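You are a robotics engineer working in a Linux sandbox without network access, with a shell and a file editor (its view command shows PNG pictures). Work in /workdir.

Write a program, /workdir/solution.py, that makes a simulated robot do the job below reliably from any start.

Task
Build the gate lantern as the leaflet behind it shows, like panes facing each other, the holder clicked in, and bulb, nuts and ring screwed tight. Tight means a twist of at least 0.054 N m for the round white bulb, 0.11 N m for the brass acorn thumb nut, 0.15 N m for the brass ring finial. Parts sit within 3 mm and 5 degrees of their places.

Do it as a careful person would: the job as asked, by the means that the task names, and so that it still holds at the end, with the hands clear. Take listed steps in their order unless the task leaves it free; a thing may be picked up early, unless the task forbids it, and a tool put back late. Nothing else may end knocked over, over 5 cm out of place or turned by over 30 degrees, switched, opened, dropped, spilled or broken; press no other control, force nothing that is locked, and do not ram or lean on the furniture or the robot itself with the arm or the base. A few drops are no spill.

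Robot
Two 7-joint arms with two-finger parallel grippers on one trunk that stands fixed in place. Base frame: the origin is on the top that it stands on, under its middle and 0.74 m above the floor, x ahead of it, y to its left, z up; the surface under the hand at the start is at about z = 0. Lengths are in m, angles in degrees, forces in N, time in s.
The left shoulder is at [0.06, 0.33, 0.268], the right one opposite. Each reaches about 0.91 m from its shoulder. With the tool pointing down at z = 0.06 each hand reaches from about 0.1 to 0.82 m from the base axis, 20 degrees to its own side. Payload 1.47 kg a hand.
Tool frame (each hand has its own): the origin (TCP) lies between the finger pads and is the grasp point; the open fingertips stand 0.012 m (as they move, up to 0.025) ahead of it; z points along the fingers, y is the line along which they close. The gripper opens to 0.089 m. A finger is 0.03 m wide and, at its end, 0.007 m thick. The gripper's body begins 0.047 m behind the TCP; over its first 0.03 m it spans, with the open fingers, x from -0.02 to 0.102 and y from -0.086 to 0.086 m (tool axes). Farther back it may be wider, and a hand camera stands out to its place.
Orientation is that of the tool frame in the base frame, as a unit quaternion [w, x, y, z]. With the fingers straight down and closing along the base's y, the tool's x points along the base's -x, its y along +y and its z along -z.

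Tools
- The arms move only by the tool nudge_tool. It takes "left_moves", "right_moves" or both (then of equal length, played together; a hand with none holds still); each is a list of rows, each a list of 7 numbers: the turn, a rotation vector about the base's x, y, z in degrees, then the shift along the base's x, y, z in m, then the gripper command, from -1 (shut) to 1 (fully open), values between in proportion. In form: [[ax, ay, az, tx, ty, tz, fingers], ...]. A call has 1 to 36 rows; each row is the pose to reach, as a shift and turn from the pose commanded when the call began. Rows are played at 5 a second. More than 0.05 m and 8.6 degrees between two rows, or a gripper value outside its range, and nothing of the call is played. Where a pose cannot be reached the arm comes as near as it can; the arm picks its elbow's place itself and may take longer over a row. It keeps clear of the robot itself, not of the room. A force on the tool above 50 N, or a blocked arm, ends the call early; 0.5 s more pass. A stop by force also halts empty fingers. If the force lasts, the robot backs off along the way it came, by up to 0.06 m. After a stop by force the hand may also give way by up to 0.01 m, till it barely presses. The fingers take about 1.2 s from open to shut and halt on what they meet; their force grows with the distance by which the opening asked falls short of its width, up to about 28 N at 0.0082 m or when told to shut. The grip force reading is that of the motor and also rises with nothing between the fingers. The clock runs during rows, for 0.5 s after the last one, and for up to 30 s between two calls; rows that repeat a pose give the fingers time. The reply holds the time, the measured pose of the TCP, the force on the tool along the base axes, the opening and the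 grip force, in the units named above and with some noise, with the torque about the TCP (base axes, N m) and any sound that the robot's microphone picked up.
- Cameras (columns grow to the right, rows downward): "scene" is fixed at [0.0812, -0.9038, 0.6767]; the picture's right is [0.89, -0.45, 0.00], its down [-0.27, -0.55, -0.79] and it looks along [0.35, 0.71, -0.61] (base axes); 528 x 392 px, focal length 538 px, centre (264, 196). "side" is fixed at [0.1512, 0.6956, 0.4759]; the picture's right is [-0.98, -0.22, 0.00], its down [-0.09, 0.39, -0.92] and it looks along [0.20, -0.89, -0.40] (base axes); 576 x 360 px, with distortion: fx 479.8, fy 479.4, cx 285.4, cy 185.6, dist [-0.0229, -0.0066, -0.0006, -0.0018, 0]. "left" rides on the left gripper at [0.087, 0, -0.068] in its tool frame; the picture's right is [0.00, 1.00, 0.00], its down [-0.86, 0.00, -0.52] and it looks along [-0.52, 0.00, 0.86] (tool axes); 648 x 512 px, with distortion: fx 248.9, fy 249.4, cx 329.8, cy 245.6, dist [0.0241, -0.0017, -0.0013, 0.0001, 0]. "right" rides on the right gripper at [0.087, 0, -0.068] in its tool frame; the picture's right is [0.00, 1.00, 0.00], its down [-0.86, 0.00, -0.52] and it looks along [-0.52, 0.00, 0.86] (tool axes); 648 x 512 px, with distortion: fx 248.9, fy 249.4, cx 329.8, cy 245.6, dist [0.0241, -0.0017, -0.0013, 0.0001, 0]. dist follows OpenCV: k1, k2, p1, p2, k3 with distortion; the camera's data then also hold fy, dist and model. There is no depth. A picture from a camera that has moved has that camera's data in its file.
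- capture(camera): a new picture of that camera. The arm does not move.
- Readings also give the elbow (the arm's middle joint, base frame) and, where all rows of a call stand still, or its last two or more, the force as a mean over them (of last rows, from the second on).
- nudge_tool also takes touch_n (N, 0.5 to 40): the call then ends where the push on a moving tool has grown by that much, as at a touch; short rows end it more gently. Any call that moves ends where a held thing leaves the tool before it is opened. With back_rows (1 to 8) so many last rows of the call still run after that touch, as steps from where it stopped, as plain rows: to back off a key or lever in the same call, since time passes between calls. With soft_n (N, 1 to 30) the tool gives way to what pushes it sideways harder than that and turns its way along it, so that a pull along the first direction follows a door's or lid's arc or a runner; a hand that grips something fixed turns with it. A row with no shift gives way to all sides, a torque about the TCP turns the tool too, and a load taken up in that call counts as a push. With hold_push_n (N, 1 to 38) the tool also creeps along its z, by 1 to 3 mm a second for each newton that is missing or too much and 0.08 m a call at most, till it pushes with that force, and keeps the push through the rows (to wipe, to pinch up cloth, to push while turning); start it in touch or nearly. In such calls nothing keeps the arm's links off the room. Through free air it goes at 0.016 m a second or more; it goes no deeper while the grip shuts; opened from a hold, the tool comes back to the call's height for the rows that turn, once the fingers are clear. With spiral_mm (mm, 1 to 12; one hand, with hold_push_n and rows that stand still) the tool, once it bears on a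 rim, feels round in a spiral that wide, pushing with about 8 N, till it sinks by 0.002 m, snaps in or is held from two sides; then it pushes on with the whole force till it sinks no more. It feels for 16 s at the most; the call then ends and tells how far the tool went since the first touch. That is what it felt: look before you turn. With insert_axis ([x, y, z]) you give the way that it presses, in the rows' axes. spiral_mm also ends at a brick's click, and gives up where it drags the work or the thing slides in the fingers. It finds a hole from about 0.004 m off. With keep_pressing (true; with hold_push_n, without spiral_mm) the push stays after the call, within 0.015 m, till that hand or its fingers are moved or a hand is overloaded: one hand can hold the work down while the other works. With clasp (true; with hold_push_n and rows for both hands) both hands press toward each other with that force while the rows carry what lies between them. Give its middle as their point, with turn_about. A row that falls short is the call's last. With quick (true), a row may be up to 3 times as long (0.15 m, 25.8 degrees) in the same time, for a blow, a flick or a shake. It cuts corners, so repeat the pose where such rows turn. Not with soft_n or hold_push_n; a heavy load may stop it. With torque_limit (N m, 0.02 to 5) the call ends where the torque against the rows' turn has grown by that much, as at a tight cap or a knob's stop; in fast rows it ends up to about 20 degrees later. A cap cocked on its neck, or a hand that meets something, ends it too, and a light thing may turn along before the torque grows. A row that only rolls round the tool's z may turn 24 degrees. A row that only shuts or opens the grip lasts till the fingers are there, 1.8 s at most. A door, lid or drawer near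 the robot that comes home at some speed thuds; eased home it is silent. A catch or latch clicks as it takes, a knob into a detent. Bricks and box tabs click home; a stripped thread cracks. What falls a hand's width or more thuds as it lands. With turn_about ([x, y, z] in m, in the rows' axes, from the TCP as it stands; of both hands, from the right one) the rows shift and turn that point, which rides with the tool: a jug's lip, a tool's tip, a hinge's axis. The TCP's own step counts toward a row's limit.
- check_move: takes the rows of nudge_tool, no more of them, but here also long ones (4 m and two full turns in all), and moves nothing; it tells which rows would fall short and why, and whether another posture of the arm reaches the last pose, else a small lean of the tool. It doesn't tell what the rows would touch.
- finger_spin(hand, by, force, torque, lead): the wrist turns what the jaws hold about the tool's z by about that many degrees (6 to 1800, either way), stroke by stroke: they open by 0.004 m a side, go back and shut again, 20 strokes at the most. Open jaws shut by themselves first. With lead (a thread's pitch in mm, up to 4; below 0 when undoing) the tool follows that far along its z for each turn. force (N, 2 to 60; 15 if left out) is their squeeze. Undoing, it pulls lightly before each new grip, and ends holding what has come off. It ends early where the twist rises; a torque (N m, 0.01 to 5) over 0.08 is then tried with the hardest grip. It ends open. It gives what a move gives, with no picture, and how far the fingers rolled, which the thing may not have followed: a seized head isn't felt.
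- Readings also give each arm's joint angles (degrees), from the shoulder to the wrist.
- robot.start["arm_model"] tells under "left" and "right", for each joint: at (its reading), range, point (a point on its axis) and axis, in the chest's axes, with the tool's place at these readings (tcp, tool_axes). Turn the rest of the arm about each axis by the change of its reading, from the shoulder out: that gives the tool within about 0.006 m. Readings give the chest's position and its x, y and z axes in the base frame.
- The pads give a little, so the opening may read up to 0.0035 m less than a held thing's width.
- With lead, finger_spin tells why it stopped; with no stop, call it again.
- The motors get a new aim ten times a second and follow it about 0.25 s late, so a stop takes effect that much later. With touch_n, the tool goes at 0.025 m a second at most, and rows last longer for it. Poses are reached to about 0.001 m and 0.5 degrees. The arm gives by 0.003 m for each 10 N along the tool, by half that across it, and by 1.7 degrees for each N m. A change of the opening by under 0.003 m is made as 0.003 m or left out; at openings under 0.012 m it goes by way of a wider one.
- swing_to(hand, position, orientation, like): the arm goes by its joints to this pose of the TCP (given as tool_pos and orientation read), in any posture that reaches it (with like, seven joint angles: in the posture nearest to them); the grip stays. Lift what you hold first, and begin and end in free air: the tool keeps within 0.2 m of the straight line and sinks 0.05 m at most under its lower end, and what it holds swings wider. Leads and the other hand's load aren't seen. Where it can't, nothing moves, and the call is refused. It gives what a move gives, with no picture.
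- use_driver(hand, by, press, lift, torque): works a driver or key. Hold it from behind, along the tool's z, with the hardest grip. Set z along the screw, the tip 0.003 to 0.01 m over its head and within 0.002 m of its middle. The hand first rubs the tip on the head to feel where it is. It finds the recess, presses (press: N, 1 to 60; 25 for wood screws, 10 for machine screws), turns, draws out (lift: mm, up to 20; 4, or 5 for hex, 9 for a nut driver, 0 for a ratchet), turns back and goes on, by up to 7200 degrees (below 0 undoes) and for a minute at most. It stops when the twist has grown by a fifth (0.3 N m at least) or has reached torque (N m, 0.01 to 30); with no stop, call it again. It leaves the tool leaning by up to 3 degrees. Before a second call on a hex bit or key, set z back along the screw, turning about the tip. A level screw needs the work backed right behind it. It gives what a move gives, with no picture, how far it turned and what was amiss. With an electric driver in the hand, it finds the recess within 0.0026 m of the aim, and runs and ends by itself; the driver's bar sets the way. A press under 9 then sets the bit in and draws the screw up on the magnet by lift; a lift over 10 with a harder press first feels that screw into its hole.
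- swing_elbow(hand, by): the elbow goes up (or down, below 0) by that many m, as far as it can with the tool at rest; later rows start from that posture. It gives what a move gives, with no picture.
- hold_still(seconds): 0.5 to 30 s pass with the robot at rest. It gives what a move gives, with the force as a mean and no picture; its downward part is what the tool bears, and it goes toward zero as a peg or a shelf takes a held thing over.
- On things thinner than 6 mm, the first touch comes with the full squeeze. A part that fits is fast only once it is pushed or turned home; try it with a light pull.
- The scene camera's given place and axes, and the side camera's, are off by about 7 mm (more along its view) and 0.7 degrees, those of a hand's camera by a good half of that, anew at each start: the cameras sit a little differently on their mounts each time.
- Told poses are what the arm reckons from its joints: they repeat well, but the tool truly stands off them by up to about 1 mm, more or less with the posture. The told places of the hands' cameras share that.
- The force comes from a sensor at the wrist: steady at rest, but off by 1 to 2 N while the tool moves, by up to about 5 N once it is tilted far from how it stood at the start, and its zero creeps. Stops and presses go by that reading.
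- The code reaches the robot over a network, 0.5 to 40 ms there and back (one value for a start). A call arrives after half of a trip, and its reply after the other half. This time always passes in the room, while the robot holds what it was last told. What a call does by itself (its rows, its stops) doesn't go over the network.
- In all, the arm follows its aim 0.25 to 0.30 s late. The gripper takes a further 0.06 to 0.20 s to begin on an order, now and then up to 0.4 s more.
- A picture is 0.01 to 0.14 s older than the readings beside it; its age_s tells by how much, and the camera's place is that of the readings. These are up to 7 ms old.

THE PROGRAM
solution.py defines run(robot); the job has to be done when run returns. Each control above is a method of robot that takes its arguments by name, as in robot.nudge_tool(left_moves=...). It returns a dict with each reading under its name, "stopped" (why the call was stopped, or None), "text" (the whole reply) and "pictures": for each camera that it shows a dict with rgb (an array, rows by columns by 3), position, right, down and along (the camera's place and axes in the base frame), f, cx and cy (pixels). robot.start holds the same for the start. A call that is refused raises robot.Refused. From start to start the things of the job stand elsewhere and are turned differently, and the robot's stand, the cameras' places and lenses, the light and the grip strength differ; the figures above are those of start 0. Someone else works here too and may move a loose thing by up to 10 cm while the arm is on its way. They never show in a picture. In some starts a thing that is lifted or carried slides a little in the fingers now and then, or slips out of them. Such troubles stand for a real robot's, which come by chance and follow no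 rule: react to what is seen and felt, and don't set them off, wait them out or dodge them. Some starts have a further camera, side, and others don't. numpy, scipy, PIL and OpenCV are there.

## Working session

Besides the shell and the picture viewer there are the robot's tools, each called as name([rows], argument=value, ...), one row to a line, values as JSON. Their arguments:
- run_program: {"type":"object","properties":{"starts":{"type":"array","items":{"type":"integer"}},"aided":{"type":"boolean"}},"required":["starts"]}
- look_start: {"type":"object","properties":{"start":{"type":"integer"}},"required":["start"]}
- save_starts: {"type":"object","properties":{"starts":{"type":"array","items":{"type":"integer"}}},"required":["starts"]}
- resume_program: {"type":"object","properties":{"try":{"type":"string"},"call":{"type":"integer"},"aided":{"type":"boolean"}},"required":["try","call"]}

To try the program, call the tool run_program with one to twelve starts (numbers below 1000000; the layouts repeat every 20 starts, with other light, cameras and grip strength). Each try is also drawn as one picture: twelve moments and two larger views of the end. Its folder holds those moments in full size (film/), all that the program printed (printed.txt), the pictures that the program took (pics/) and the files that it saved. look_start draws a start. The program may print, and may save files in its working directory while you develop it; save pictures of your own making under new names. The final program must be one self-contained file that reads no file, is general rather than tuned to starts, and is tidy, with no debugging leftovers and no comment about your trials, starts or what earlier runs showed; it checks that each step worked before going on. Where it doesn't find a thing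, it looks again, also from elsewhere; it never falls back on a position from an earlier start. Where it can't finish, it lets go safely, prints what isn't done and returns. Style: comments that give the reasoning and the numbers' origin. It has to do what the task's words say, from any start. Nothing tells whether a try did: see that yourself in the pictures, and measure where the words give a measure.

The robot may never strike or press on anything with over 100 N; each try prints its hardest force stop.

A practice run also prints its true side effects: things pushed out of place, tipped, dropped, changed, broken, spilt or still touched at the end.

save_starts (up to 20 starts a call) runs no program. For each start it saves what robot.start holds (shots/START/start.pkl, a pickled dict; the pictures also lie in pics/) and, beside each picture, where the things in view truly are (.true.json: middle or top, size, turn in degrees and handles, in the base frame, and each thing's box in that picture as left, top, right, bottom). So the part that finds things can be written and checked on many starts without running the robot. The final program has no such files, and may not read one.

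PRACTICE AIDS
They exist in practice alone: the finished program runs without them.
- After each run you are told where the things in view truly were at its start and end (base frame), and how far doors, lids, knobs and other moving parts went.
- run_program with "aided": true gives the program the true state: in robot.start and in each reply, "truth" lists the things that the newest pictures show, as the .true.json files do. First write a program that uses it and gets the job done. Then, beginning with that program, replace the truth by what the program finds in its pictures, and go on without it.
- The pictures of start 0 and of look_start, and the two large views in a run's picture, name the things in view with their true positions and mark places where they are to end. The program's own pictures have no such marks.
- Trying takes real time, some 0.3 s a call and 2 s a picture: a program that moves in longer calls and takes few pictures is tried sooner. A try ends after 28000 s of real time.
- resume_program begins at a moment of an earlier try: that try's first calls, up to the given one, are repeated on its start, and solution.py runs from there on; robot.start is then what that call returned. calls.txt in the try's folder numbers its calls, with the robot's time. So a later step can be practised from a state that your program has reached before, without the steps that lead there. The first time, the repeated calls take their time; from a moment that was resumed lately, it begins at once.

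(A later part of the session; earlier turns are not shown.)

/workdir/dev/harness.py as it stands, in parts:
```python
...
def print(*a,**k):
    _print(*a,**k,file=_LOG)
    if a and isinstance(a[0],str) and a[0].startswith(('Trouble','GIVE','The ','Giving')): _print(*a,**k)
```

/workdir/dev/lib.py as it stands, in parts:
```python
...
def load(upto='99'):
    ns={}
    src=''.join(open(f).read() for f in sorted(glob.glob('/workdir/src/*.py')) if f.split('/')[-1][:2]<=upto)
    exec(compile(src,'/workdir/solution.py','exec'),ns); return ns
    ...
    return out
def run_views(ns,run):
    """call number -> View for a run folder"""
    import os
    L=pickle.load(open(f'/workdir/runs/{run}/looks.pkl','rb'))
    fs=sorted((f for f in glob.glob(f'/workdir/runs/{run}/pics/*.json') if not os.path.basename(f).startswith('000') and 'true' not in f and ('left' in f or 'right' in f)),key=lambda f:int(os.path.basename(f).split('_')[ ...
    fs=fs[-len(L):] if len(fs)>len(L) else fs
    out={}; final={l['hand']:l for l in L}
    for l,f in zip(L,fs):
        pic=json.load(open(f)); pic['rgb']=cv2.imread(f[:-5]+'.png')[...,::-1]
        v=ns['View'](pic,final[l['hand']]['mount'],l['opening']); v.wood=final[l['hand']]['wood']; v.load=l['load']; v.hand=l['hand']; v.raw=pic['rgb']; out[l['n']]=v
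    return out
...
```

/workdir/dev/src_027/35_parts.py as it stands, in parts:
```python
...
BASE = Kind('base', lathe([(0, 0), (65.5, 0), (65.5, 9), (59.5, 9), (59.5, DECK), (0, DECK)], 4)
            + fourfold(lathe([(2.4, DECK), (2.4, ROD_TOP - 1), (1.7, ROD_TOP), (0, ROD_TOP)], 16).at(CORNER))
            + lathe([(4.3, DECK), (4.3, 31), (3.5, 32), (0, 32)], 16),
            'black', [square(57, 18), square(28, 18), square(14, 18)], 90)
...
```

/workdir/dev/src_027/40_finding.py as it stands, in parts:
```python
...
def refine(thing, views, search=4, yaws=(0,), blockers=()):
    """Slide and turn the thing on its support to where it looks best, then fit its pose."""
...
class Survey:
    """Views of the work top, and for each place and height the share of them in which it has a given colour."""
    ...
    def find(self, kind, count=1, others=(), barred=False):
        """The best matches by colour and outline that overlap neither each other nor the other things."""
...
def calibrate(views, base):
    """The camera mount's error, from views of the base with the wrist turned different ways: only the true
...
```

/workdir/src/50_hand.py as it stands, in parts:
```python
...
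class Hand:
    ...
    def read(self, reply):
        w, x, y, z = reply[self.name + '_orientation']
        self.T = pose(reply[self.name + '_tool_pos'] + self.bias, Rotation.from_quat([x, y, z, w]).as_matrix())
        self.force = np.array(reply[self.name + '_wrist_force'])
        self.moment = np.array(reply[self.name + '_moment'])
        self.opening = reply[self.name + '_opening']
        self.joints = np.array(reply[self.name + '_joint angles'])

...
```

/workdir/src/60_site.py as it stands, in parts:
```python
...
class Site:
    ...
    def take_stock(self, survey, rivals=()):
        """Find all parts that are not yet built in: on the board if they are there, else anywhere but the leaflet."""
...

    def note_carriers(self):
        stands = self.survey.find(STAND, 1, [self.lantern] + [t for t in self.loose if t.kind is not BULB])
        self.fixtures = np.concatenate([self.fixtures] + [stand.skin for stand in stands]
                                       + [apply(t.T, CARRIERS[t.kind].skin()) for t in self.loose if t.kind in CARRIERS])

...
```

run_program(starts=[21,22,23,24,25,27,28,29,31,32,37,39], aided=true)

```text
start 21: the simulator could not run this start; take another

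start 22: the simulator could not run this start; take another

start 23: the simulator could not run this start; take another

start 24: the simulator could not run this start; take another

start 25: the program did not end by itself; ended at 73 s after 38 calls; force stops 0; side effects: none; picture: runs/029_start25/film.png
truly, at the start (base frame, m): silver cone reflector middle [0.285, 0.03, 0.032], turned -90.0 degrees; grooved corner post middle [0.205, 0.105, 0.06], turned -90.0 degrees; amber pane middle [0.205, 0.195, 0.056], turned -90.0 degrees; grooved corner post middle [0.275, 0.105, 0.06], turned -90.0 degrees; opal pane middle [0.275, 0.195, 0.056], turned -90.0 degrees; grooved corner post middle [0.345, 0.105, 0.06], turned -90.0 degrees; amber pane middle [0.345, 0.195, 0.056], turned -90.0 degrees; grooved corner post middle [0.415, 0.105, 0.06], turned -90.0 degrees; opal pane middle [0.415, 0.195, 0.056], turned -90.0 degrees; square top frame middle [0.295, -0.27, 0.031], turned -90.0 degrees; copper lantern roof middle [0.42, -0.27, 0.047], turned -90.0 degrees; black rain disc middle [0.29, -0.395, 0.027], turned -90.0 degrees; ivory lamp holder middle [0.205, 0.02, 0.035], turned -90.0 degrees; round white bulb middle [0.365, 0.025, 0.049], turned -90.0 degrees; brass acorn thumb nut middle [0.195, -0.23, 0.021], turned -90.0 degrees; brass acorn thumb nut middle [0.195, -0.285, 0.021], turned -90.0 degrees
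truly, at the end (base frame, m): silver cone reflector middle [0.285, 0.03, 0.032], turned -90.0 degrees; grooved corner post middle [0.205, 0.105, 0.06], turned -90.0 degrees; amber pane middle [0.205, 0.195, 0.056], turned -90.0 degrees; grooved corner post middle [0.275, 0.105, 0.06], turned -90.0 degrees; opal pane middle [0.275, 0.195, 0.056], turned -90.0 degrees; grooved corner post middle [0.345, 0.105, 0.06], turned -90.0 degrees; amber pane middle [0.345, 0.195, 0.056], turned -90.0 degrees; grooved corner post middle [0.415, 0.105, 0.06], turned -90.0 degrees; opal pane middle [0.415, 0.195, 0.056], turned -90.0 degrees; square top frame middle [0.295, -0.27, 0.031], turned -90.0 degrees; copper lantern roof middle [0.42, -0.27, 0.047], turned -90.0 degrees; black rain disc middle [0.29, -0.395, 0.027], turned -90.0 degrees; ivory lamp holder middle [0.205, 0.02, 0.035], turned -90.0 degrees; round white bulb middle [0.365, 0.025, 0.049], turned -90.0 degrees; brass acorn thumb nut middle [0.195, -0.23, 0.021], turned -90.0 degrees; brass acorn thumb nut middle [0.195, -0.285, 0.021], turned -90.0 degrees

start 27: the program ran to its end; ended at 656 s after 272 calls; force stops 0; side effects: none; picture: runs/029_start27/film.png
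truly, at the start (base frame, m): silver cone reflector middle [0.335, 0.18, 0.032], turned -90.0 degrees; grooved corner post middle [0.255, 0.255, 0.06], turned -90.0 degrees; amber pane middle [0.255, 0.345, 0.056], turned -90.0 degrees; grooved corner post middle [0.325, 0.255, 0.06], turned -90.0 degrees; opal pane middle [0.325, 0.345, 0.056], turned -90.0 degrees; grooved corner post middle [0.395, 0.255, 0.06], turned -90.0 degrees; amber pane middle [0.395, 0.345, 0.056], turned -90.0 degrees; grooved corner post middle [0.465, 0.255, 0.06], turned -90.0 degrees; opal pane middle [0.465, 0.345, 0.056], turned -90.0 degrees; square top frame middle [0.345, -0.12, 0.031], turned -90.0 degrees; copper lantern roof middle [0.47, -0.12, 0.047], turned -90.0 degrees; black rain disc middle [0.34, -0.245, 0.027], turned -90.0 degrees; ivory lamp holder middle [0.255, 0.17, 0.035], turned -90.0 degrees; round white bulb middle [0.44, 0.155, 0.028], turned 26.0 degrees; brass acorn thumb nut middle [0.245, -0.08, 0.021], turned -90.0 degrees; brass acorn thumb nut middle [0.245, -0.135, 0.021], turned -90.0 degrees
truly, at the end (base frame, m): silver cone reflector middle [0.351, 0.044, 0.05], turned -45.0 degrees; grooved corner post middle [0.255, 0.255, 0.06], turned -90.0 degrees; amber pane middle [0.255, 0.345, 0.056], turned -90.0 degrees; grooved corner post middle [0.325, 0.255, 0.06], turned -90.0 degrees; opal pane middle [0.325, 0.345, 0.056], turned -90.0 degrees; grooved corner post middle [0.395, 0.255, 0.06], turned -90.0 degrees; amber pane middle [0.395, 0.345, 0.056], turned -90.0 degrees; grooved corner post middle [0.465, 0.255, 0.06], turned -90.0 degrees; opal pane middle [0.465, 0.345, 0.056], turned -90.0 degrees; square top frame middle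 [0.345, -0.12, 0.031], turned -90.0 degrees; copper lantern roof middle [0.47, -0.12, 0.047], turned -90.0 degrees; black rain disc middle [0.34, -0.245, 0.027], turned -90.0 degrees; ivory lamp holder middle [0.351, 0.045, 0.053], turned -60.0 degrees; round white bulb middle [0.44, 0.154, 0.028], turned 26.0 degrees; brass acorn thumb nut middle [0.245, -0.08, 0.021], turned -90.0 degrees; brass acorn thumb nut middle [0.245, -0.135, 0.021], turned -90.0 degrees
Trouble: there is no way to take hold of the bulb.
Trouble: there is no way to take hold of the bulb.
Trouble: there is no way to take hold of the bulb.
Trouble: there is no way to take hold of the bulb.
Trouble: there is no way to take hold of the bulb.
Trouble: there is no way to take hold of the bulb.
Trouble: there is no way to take hold of the bulb.
GIVE UP seven attempts at one step failed

start 28: the program ran to its end; ended at 1546 s after 676 calls; force stops 0; side effects: none; picture: runs/029_start28/film.png
truly, at the start (base frame, m): silver cone reflector middle [0.441, 0.152, 0.032], turned -13.0 degrees; grooved corner post middle [0.205, 0.255, 0.06], turned -90.0 degrees; amber pane middle [0.205, 0.345, 0.056], turned -90.0 degrees; grooved corner post middle [0.275, 0.255, 0.06], turned -90.0 degrees; opal pane middle [0.275, 0.345, 0.056], turned -90.0 degrees; grooved corner post middle [0.345, 0.255, 0.06], turned -90.0 degrees; amber pane middle [0.345, 0.345, 0.056], turned -90.0 degrees; grooved corner post middle [0.415, 0.255, 0.06], turned -90.0 degrees; opal pane middle [0.415, 0.345, 0.056], turned -90.0 degrees; square top frame middle [0.295, -0.12, 0.031], turned -90.0 degrees; copper lantern roof middle [0.42, -0.12, 0.047], turned -90.0 degrees; black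 rain disc middle [0.29, -0.245, 0.027], turned -90.0 degrees; ivory lamp holder middle [0.205, 0.17, 0.035], turned -90.0 degrees; round white bulb middle [0.365, 0.175, 0.049], turned -90.0 degrees; brass acorn thumb nut middle [0.195, -0.08, 0.021], turned -90.0 degrees; brass acorn thumb nut middle [0.195, -0.135, 0.021], turned -90.0 degrees
truly, at the end (base frame, m): silver cone reflector middle [0.3, 0.046, 0.05], turned -43.0 degrees; grooved corner post middle [0.346, 0.092, 0.077], turned -91.0 degrees; amber pane middle [0.301, 0.092, 0.08], turned -180.0 degrees; grooved corner post middle [0.346, -0.001, 0.077], turned 180.0 degrees; opal pane middle [0.347, 0.044, 0.08], turned 90.0 degrees; grooved corner post middle [0.254, 0.0, 0.077], turned 179.0 degrees; amber pane middle [0.3, -0.001, 0.08], turned 180.0 degrees; grooved corner post middle [0.254, 0.092, 0.077], turned -180.0 degrees; opal pane middle [0.254, 0.046, 0.08], turned 90.0 degrees; square top frame middle [0.3, 0.045, 0.128], turned 0.0 degrees; copper lantern roof middle [0.42, -0.12, 0.047], turned -90.0 degrees; black rain disc middle [0.29, -0.245, 0.027], turned -90.0 degrees; ivory lamp holder middle [0.3, 0.046, 0.053], turned -120.0 degrees; round white bulb middle [0.3, 0.045, 0.094], turned 43.0 degrees; brass acorn thumb nut middle [0.346, -0.001, 0.14], turned 10.0 degrees; brass acorn thumb nut middle [0.254, 0.0, 0.14], turned 37.0 degrees
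Trouble-SLIDE amber pane [-2.2 -1.4 -0.7] tilt 0 foot z 0.149
Trouble-SLIDE amber pane [-2.6 -0.2 -0.1] tilt 0 foot z 0.149
Trouble-SLIDE opal pane [-3.5 -0.3 -0. ] tilt 0 foot z 0.15
Trouble-SLIDE opal pane [-2.5  2.6  0.1] tilt 0 foot z 0.149
Trouble: the right hand did not get to [ 0.195 -0.245  0.064]: None.
Trouble: the right hand did not get to [ 0.195 -0.245  0.064]: None.
Trouble: the fingers did not get round the nut.
Trouble: the fingers did not get round the nut.
Trouble: the right hand did not get to [ 0.194 -0.245  0.064]: None.
Trouble: the fingers did not get round the nut.
Trouble: the fingers did not get round the nut.
Trouble: the fingers did not get round the nut.
Trouble: the right hand did not get to [ 0.195 -0.244  0.064]: None.
GIVE UP seven attempts at one step failed

start 29: the simulator could not run this start; take another

start 31: the program ran to its end; ended at 1438 s after 591 calls; force stops 0; side effects: none; picture: runs/029_start31/film.png
truly, at the start (base frame, m): silver cone reflector middle [0.48, -0.087, 0.032], turned -130.0 degrees; grooved corner post middle [0.255, 0.155, 0.06], turned -90.0 degrees; amber pane middle [0.255, 0.245, 0.056], turned -90.0 degrees; grooved corner post middle [0.325, 0.155, 0.06], turned -90.0 degrees; opal pane middle [0.325, 0.245, 0.056], turned -90.0 degrees; grooved corner post middle [0.395, 0.155, 0.06], turned -90.0 degrees; amber pane middle [0.395, 0.245, 0.056], turned -90.0 degrees; grooved corner post middle [0.465, 0.155, 0.06], turned -90.0 degrees; opal pane middle [0.465, 0.245, 0.056], turned -90.0 degrees; square top frame middle [0.345, -0.22, 0.031], turned -90.0 degrees; copper lantern roof middle [0.47, -0.22, 0.047], turned -90.0 degrees; black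 rain disc middle [0.34, -0.345, 0.027], turned -90.0 degrees; ivory lamp holder middle [0.27, 0.058, 0.025], turned 178.0 degrees; round white bulb middle [0.42, 0.04, 0.028], turned 21.0 degrees; brass acorn thumb nut middle [0.245, -0.18, 0.021], turned -90.0 degrees; brass acorn thumb nut middle [0.245, -0.235, 0.021], turned -90.0 degrees
truly, at the end (base frame, m): silver cone reflector middle [0.351, -0.054, 0.05], turned -39.0 degrees; grooved corner post middle [0.397, -0.008, 0.077], turned -178.0 degrees; amber pane middle [0.35, -0.009, 0.08], turned -1.0 degrees; grooved corner post middle [0.397, -0.101, 0.077], turned -91.0 degrees; opal pane middle [0.397, -0.055, 0.08], turned -90.0 degrees; grooved corner post middle [0.304, -0.1, 0.077], turned 180.0 degrees; amber pane middle [0.35, -0.101, 0.08], turned 0.0 degrees; grooved corner post middle [0.304, -0.009, 0.077], turned -180.0 degrees; opal pane middle [0.305, -0.055, 0.08], turned -90.0 degrees; square top frame middle [0.351, -0.053, 0.128], turned -90.0 degrees; copper lantern roof middle [0.351, -0.053, 0.159], turned -91.0 degrees; black rain disc middle [0.351, -0.053, 0.182], turned -61.0 degrees; ivory lamp holder middle [0.35, -0.054, 0.053], turned 112.0 degrees; round white bulb middle [0.35, -0.054, 0.094], turned -66.0 degrees; brass acorn thumb nut middle [0.396, -0.008, 0.14], turned 73.0 degrees; brass acorn thumb nut middle [0.396, -0.1, 0.14], turned 17.0 degrees
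Trouble: the lamp holder is not where it was.
Trouble-SLIDE bulb [-1.7  1.6  0.1] tilt 37 foot z 0.249
Trouble-SLIDE post [-2.  -1.  -0.2] tilt 0 foot z 0.153
Trouble-SLIDE post [-2.4 -1.1  0.6] tilt 0 foot z 0.152
Trouble-SLIDE nut [-1.   2.6 -0.5] tilt 0 foot z 0.152
The lantern is built.

start 32: the simulator could not run this start; take another

start 37: the program ran to its end; ended at 1071 s after 497 calls; force stops 0; side effects: none; picture: runs/029_start37/film.png
truly, at the start (base frame, m): silver cone reflector middle [0.285, -0.02, 0.032], turned -90.0 degrees; grooved corner post middle [0.205, 0.055, 0.06], turned -90.0 degrees; amber pane middle [0.205, 0.145, 0.056], turned -90.0 degrees; grooved corner post middle [0.275, 0.055, 0.06], turned -90.0 degrees; opal pane middle [0.275, 0.145, 0.056], turned -90.0 degrees; grooved corner post middle [0.345, 0.055, 0.06], turned -90.0 degrees; amber pane middle [0.345, 0.145, 0.056], turned -90.0 degrees; grooved corner post middle [0.415, 0.055, 0.06], turned -90.0 degrees; opal pane middle [0.415, 0.145, 0.056], turned -90.0 degrees; square top frame middle [0.295, -0.32, 0.031], turned -90.0 degrees; copper lantern roof middle [0.42, -0.32, 0.047], turned -90.0 degrees; black rain disc middle [0.29, -0.445, 0.027], turned -90.0 degrees; ivory lamp holder middle [0.221, -0.05, 0.025], turned 169.0 degrees; round white bulb middle [0.365, -0.025, 0.049], turned -90.0 degrees; brass acorn thumb nut middle [0.195, -0.28, 0.021], turned -90.0 degrees; brass acorn thumb nut middle [0.195, -0.335, 0.021], turned -90.0 degrees
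truly, at the end (base frame, m): silver cone reflector middle [0.3, -0.156, 0.05], turned -105.0 degrees; grooved corner post middle [0.346, -0.108, 0.078], turned -89.0 degrees; amber pane middle [0.3, -0.11, 0.08], turned 1.0 degrees; grooved corner post middle [0.347, -0.201, 0.078], turned -90.0 degrees; opal pane middle [0.347, -0.154, 0.08], turned -90.0 degrees; grooved corner post middle [0.254, -0.202, 0.078], turned 180.0 degrees; amber pane middle [0.3, -0.201, 0.08], turned 0.0 degrees; grooved corner post middle [0.255, -0.109, 0.078], turned 179.0 degrees; opal pane middle [0.254, -0.156, 0.08], turned -90.0 degrees; square top frame middle [0.301, -0.156, 0.128], turned -90.0 degrees; copper lantern roof middle [0.42, -0.32, 0.047], turned -90.0 degrees; black rain disc middle [0.29, -0.445, 0.027], turned -90.0 degrees; ivory lamp holder middle [0.3, -0.155, 0.053], turned 103.0 degrees; round white bulb middle [0.3, -0.155, 0.094], turned 75.0 degrees; brass acorn thumb nut middle [0.195, -0.28, 0.021], turned -90.0 degrees; brass acorn thumb nut middle [0.195, -0.335, 0.021], turned -90.0 degrees
Trouble-SLIDE bulb [ 1.7  2.2 -0.6] tilt 1 foot z 0.086
Trouble-SLIDE post [-2.2  1.   0.1] tilt 1 foot z 0.152
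Trouble-SLIDE amber pane [1.6 1.7 1. ] tilt 0 foot z 0.149
Trouble: the right hand did not get to [ 0.195 -0.281  0.066]: None.
Trouble: the right hand did not get to [ 0.196 -0.39   0.066]: None.
Trouble: the right hand did not get to [ 0.196 -0.28   0.066]: None.
Trouble: the right hand did not get to [ 0.196 -0.39   0.066]: None.
Trouble: the right hand did not get to [ 0.196 -0.335  0.066]: None.
Trouble: the right hand did not get to [ 0.196 -0.39   0.066]: None.
Trouble: the right hand did not get to [ 0.196 -0.39   0.066]: None.
GIVE UP seven attempts at one step failed

start 39: the simulator could not run this start; take another
```

```bash
cd /workdir; ls runs | tail -14; tail -5 runs/029_start25/log.txt | cut -c1-300; cat runs/029_start25/printed.txt | tail; free -m; grep -h "out of reach" runs/029_start37/log.txt | cut -c1-420 | head -8
```

```text
027_start6
028_start16
029_start21
029_start22
029_start23
029_start24
029_start25
029_start27
029_start28
029_start29
029_start31
029_start32
029_start37
029_start39
   [35] t=69.8 nudge l 12  p=[299.9, -106.8, 189.6] F=[-0.3, -0.2, 0.4] Mz=0.0 w=88.7/0.1 j=[36, 8, 27, 114, -4, 58, 48] ez=0.55 
   [36] capture left
   [37] t=72.7 nudge l 12  p=[300.3, -105.9, 189.6] F=[0.2, 0.5, 0.0] Mz=0.0 w=88.7/0.1 j=[41, 8, 21, 114, -3, 58, 137] ez=0.55 
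   [38] capture left
left mount [-1.05  1.65  5.64] [ 0.05 -0.17 -0.06] 0.18706036673517332
               total        used        free      shared  buff/cache   available
Mem:            3984         340        3686          13         162        3644
Swap:              0           0           0
   [290] t=602.0 nudge r 9  p=[196.0, -279.9, 93.7] F=[0.4, -0.2, -0.4] Mz=0.03 w=50.4/0.0 j=[68, -115, -63, 181, -62, 115, 55] ez=0.16 right hand out of reach, approached as far as the arm can: row 9 (row 9: joint 2, 4 at its end (1 is at the shoulder); short by 0.028 m and 0.0 degrees)
   [324] t=676.3 nudge r 30  p=[196.5, -390.8, 87.8] F=[-0.4, -0.2, 0.1] Mz=0.03 w=49.6/0.1 j=[24, -116, -66, 181, -66, 115, 55] ez=0.16 right hand out of reach, approached as far as the arm can: row 30 (row 30: joint 2, 4 at its end (1 is at the shoulder); short by 0.022 m and 0.0 degrees)
   [358] t=751.9 nudge r 24  p=[195.9, -279.9, 93.4] F=[0.4, -0.5, 0.9] Mz=0.01 w=49.6/0.1 j=[68, -116, -63, 181, -62, 115, 54] ez=0.16 right hand out of reach, approached as far as the arm can: row 24 (row 24: joint 2, 4 at its end (1 is at the shoulder); short by 0.028 m and 0.0 degrees)
   [392] t=828.7 nudge r 30  p=[195.9, -390.3, 87.7] F=[0.2, 0.2, -0.2] Mz=0.02 w=49.6/0.1 j=[24, -116, -67, 181, -66, 116, 55] ez=0.16 right hand out of reach, approached as far as the arm can: row 30 (row 30: joint 2, 4 at its end (1 is at the shoulder); short by 0.021 m and 0.0 degrees)
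   [426] t=905.8 nudge r 26  p=[195.4, -334.8, 105.0] F=[0.2, 0.2, 0.1] Mz=0.01 w=49.6/0.0 j=[46, -115, -56, 181, -56, 115, 47] ez=0.17 right hand out of reach, approached as far as the arm can: row 26 (row 26: joint 2, 4 at its end (1 is at the shoulder); short by 0.039 m and 0.0 degrees)
   [460] t=984.0 nudge r 30  p=[195.6, -390.2, 87.2] F=[0.7, 0.1, -0.5] Mz=0.02 w=49.6/0.1 j=[24, -115, -67, 181, -66, 115, 55] ez=0.16 right hand out of reach, approached as far as the arm can: row 30 (row 30: joint 2, 4 at its end (1 is at the shoulder); short by 0.021 m and 0.0 degrees)
   [494] t=1065.0 nudge r 30  p=[195.8, -390.6, 87.0] F=[0.3, 0.1, 0.1] Mz=0.03 w=49.6/0.0 j=[24, -116, -67, 181, -66, 115, 55] ez=0.16 right hand out of reach, approached as far as the arm can: row 30 (row 30: joint 2, 4 at its end (1 is at the shoulder); short by 0.021 m and 0.0 degrees)
```

```bash
cd /workdir; for s in 21 22 23 24 29 32 39 25; do echo "== $s: $(ls runs/029_start$s | tr '\n' ' ')"; tail -1 runs/029_start$s/log.txt 2>/dev/null | cut -c1-100; ls -la --time-style=full-iso runs/029_start$s/log.txt 2>/dev/null | awk '{print $7}'; done; for s in 27 28 31 37; do ls -la --time-style=full-iso runs/029_start$s/state_0* runs/029_start$s/log.txt | awk '{print $7,$9}'; done; dmesg 2>/dev/null | tail -5; cat /sys/fs/cgroup/memory.events 2>/dev/null; cat /sys/fs/cgroup/memory.max /sys/fs/cgroup/memory.peak 2>/dev/null; nproc
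```

```text
== 21: log.txt looks.pkl pics printed.txt solution.py 
left mount [-0.59 -0.46 -7.48] [ 0.07 -0.    0.  ] 0.10148108259920896
00:16:23.458173443
== 22: log.txt looks.pkl pics printed.txt solution.py 
  stock [('top ', 0.76), ('roof', 0.67), ('post', 0.68), ('post', 0.68), ('post', 0.63), ('post', 0.
00:26:29.806192191
== 23: log.txt looks.pkl pics printed.txt solution.py 
left mount [ 3.28  1.52 -3.73] [-0.    0.26  0.09] 0.103986761278561
00:16:03.470172825
== 24: log.txt looks.pkl pics printed.txt solution.py 
left mount [ 0.72 -4.18  0.16] [ 0.09 -0.27 -0.19] 0.1398104668674405
00:15:15.414171340
== 29: log.txt looks.pkl pics printed.txt solution.py 
left mount [-1.11 -5.69 -7.08] [-0.17  0.22  0.15] 0.14262554717813639
00:18:15.742176915
== 32: log.txt looks.pkl pics printed.txt solution.py 
left mount [ 1.47 -2.79  8.35] [0.17 0.13 0.05] 0.1858080949040707
00:16:14.518173167
== 39: log.txt looks.pkl pics printed.txt solution.py 
left mount [-4.37 -0.92 -0.22] [-0.01 -0.07  0.01] 0.15177472484162002
00:15:07.954171109
== 25: calls.txt film film.png log.txt looks.pkl pics printed.txt solution.py 
left mount [-1.05  1.65  5.64] [ 0.05 -0.17 -0.06] 0.18706036673517332
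00:15:07.470171094
00:36:27.934210684 runs/029_start27/log.txt
00:27:21.529118627 runs/029_start27/state_0_38.pkl
01:02:19.910258670 runs/029_start28/log.txt
00:27:19.238193719 runs/029_start28/state_0_38.pkl
01:05:56.366265362 runs/029_start31/log.txt
00:27:19.637431255 runs/029_start31/state_0_38.pkl
00:28:49.384786364 runs/029_start31/state_0_79.pkl
00:46:10.090228684 runs/029_start37/log.txt
00:27:19.234193719 runs/029_start37/state_0_38.pkl
2
```

View /workdir/runs/029_start27/film.png

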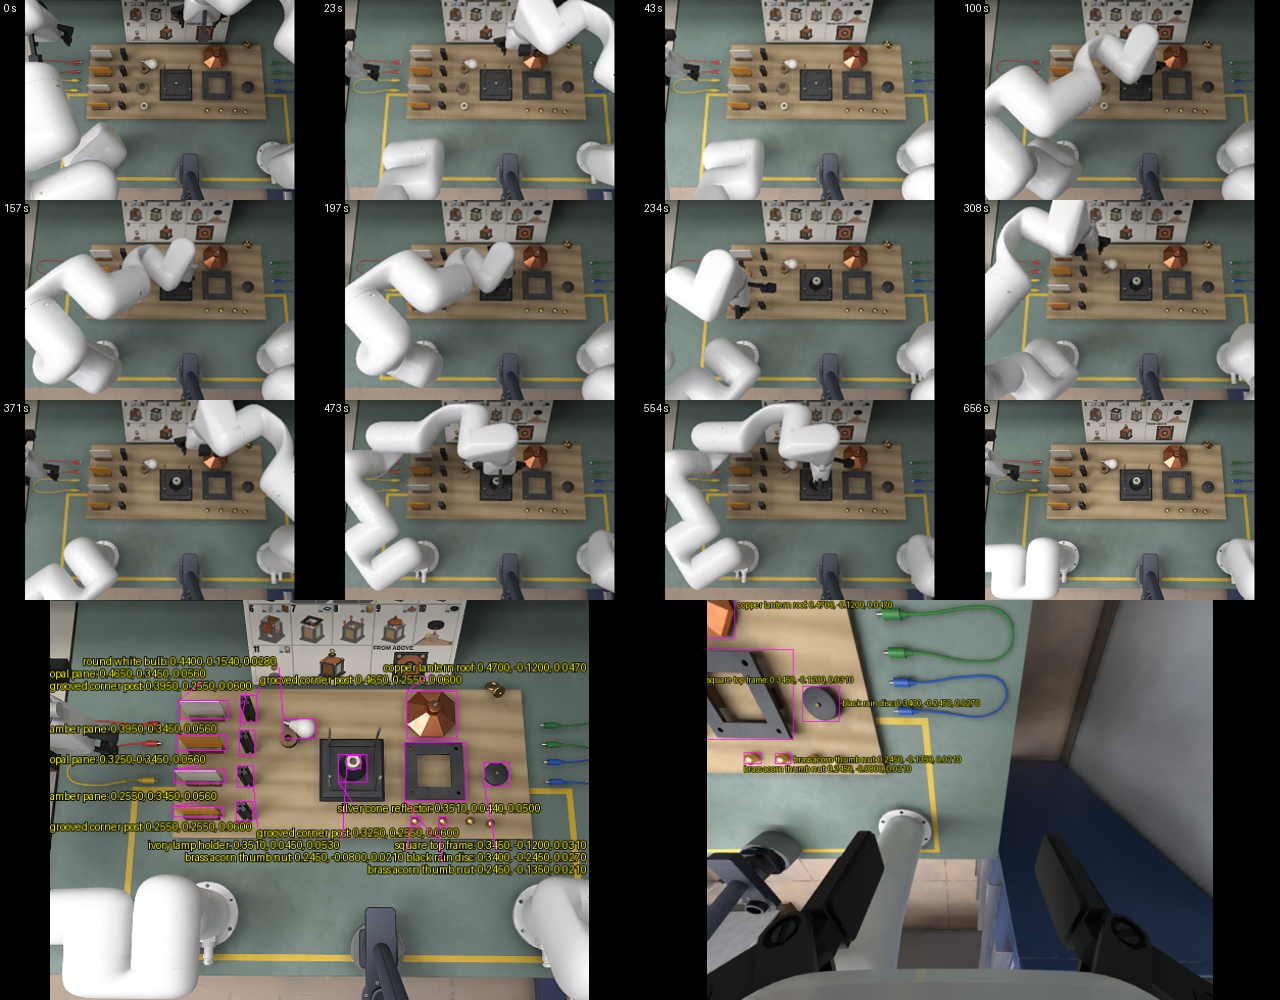

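```bash
cd /workdir/dev; cat > m1.py <<'EOF'
from lib import *
import sys,time,resource
rss=lambda s: print(s,resource.getrusage(resource.RUSAGE_SELF).ru_maxrss//1024,'MB',round(time.process_time(),1),'s')
rss('import')
ns=load(); globals().update(ns); rss('load')
V=run_views(ns,sys.argv[1],18); views=list(V.values()); rss('views')
base=Survey(views[:5]).find(BASE)[0]; rss('base')
calibrate(views[5:9],base); rss('calib')
base=refine(base,views[5:9],10)
s=Survey(views); site=Site(s,base); rss('site')
site.take_stock(s); rss('stock')
site.note_carriers(s) if 'survey' in site.note_carriers.__code__.co_varnames else site.note_carriers(); rss('carriers')
for t in site.loose: print(t.kind.name[:5],(t.T[:3,3]*1000).round(1),end='; ')
EOF
python - <<'EOF'
s=open('lib.py').read()
s=s.replace("def run_views(ns,run):","def run_views(ns,run,most=None,only=None):").replace("    for l,f in zip(L,fs):\n","    for l,f in list(zip(L,fs))[:most]:\n        if only and l['n'] not in only: continue\n")
open('lib.py','w').write(s)
EOF
python m1.py 029_start27
```

```text
import 42 MB 0.3 s
load 114 MB 1.4 s
views 199 MB 1.7 sTraceback (most recent call last):
  File "/workdir/dev/m1.py", line 7, in <module>
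    base=Survey(views[:5]).find(BASE)[0]; rss('base')
         ~~~~~~~~~~~~~~~~~~~~~~~~~~~~^^^
IndexError: list index out of range
```

```bash
cd /workdir/dev; ls ../runs/029_start27/pics | grep -c png; ls ../runs/029_start27/pics | grep png | head -30 | tr '\n' ' '; python -c "
import pickle; L=pickle.load(open('/workdir/runs/029_start27/looks.pkl','rb')); print(len(L),[(l['n'],l['hand'][0]) for l in L[:20]])"; python m1.py 029_start31
```

```text
112
000_left.png 000_right.png 000_scene.png 000_side.png 005_right.png 007_right.png 010_right.png 012_right.png 015_right.png 018_right.png 020_right.png 023_right.png 025_right.png 029_left.png 032_left.png 034_left.png 037_left.png 040_left.png 043_left.png 045_left.png 048_left.png 050_left.png 053_left.png 060_left.png 078_left.png 080_left.png 087_left.png 095_left.png 101_right.png 103_right.png 108 [(3, 'r'), (5, 'r'), (7, 'r'), (9, 'r'), (11, 'r'), (13, 'r'), (15, 'r'), (17, 'r'), (19, 'r'), (22, 'l'), (24, 'l'), (26, 'l'), (28, 'l'), (30, 'l'), (32, 'l'), (34, 'l'), (36, 'l'), (38, 'l'), (40, 'l'), (46, 'l')]
import 43 MB 0.2 s
load 114 MB 1.1 s
views 200 MB 1.5 s
base 257 MB 7.4 s
calib 257 MB 10.2 s
site 350 MB 11.3 s
  stock [('top ', 0.73), ('roof', 0.61), ('post', 0.7), ('post', 0.7), ('post', 0.69), ('post', 0.65), ('rain', 0.76), ('ambe', 0.76), ('ambe', 0.74), ('bulb', 0.67), ('opal', 0.77), ('opal', 0.57), ('lamp', 0.74), ('refl', 0.54), ('ring', 0.49), ('nut', 0.76), ('nut', 0.72), ('nut', 0.71), ('nut', 0.69)]
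stock 753 MB 34.3 s
carriers 771 MB 34.9 s
top f [ 344.4 -220.4   28. ]; roof [ 470.9 -220.    12. ]; post [324.  154.5  12. ]; post [393.9 154.7  12. ]; post [464.1 154.9  12. ]; post [254.1 154.   12. ]; rain  [ 341.8 -346.8   22. ]; amber [253.9 243.5  12. ]; amber [393.7 244.3  12. ]; bulb [455.1  33.7  17.4]; opal  [463.5 245.   12. ]; opal  [323.5 244.1  12. ]; lamp  [268.8  35.1  24.5]; refle [479.  -86.8  12. ]; ring  [ 428.7 -443.8   15.2]; nut [ 265.  -352.4   12. ]; nut [ 245.3 -181.3   12. ]; nut [ 246.2 -291.9   12. ]; nut [ 244.7 -236.6   12. ]; 
```

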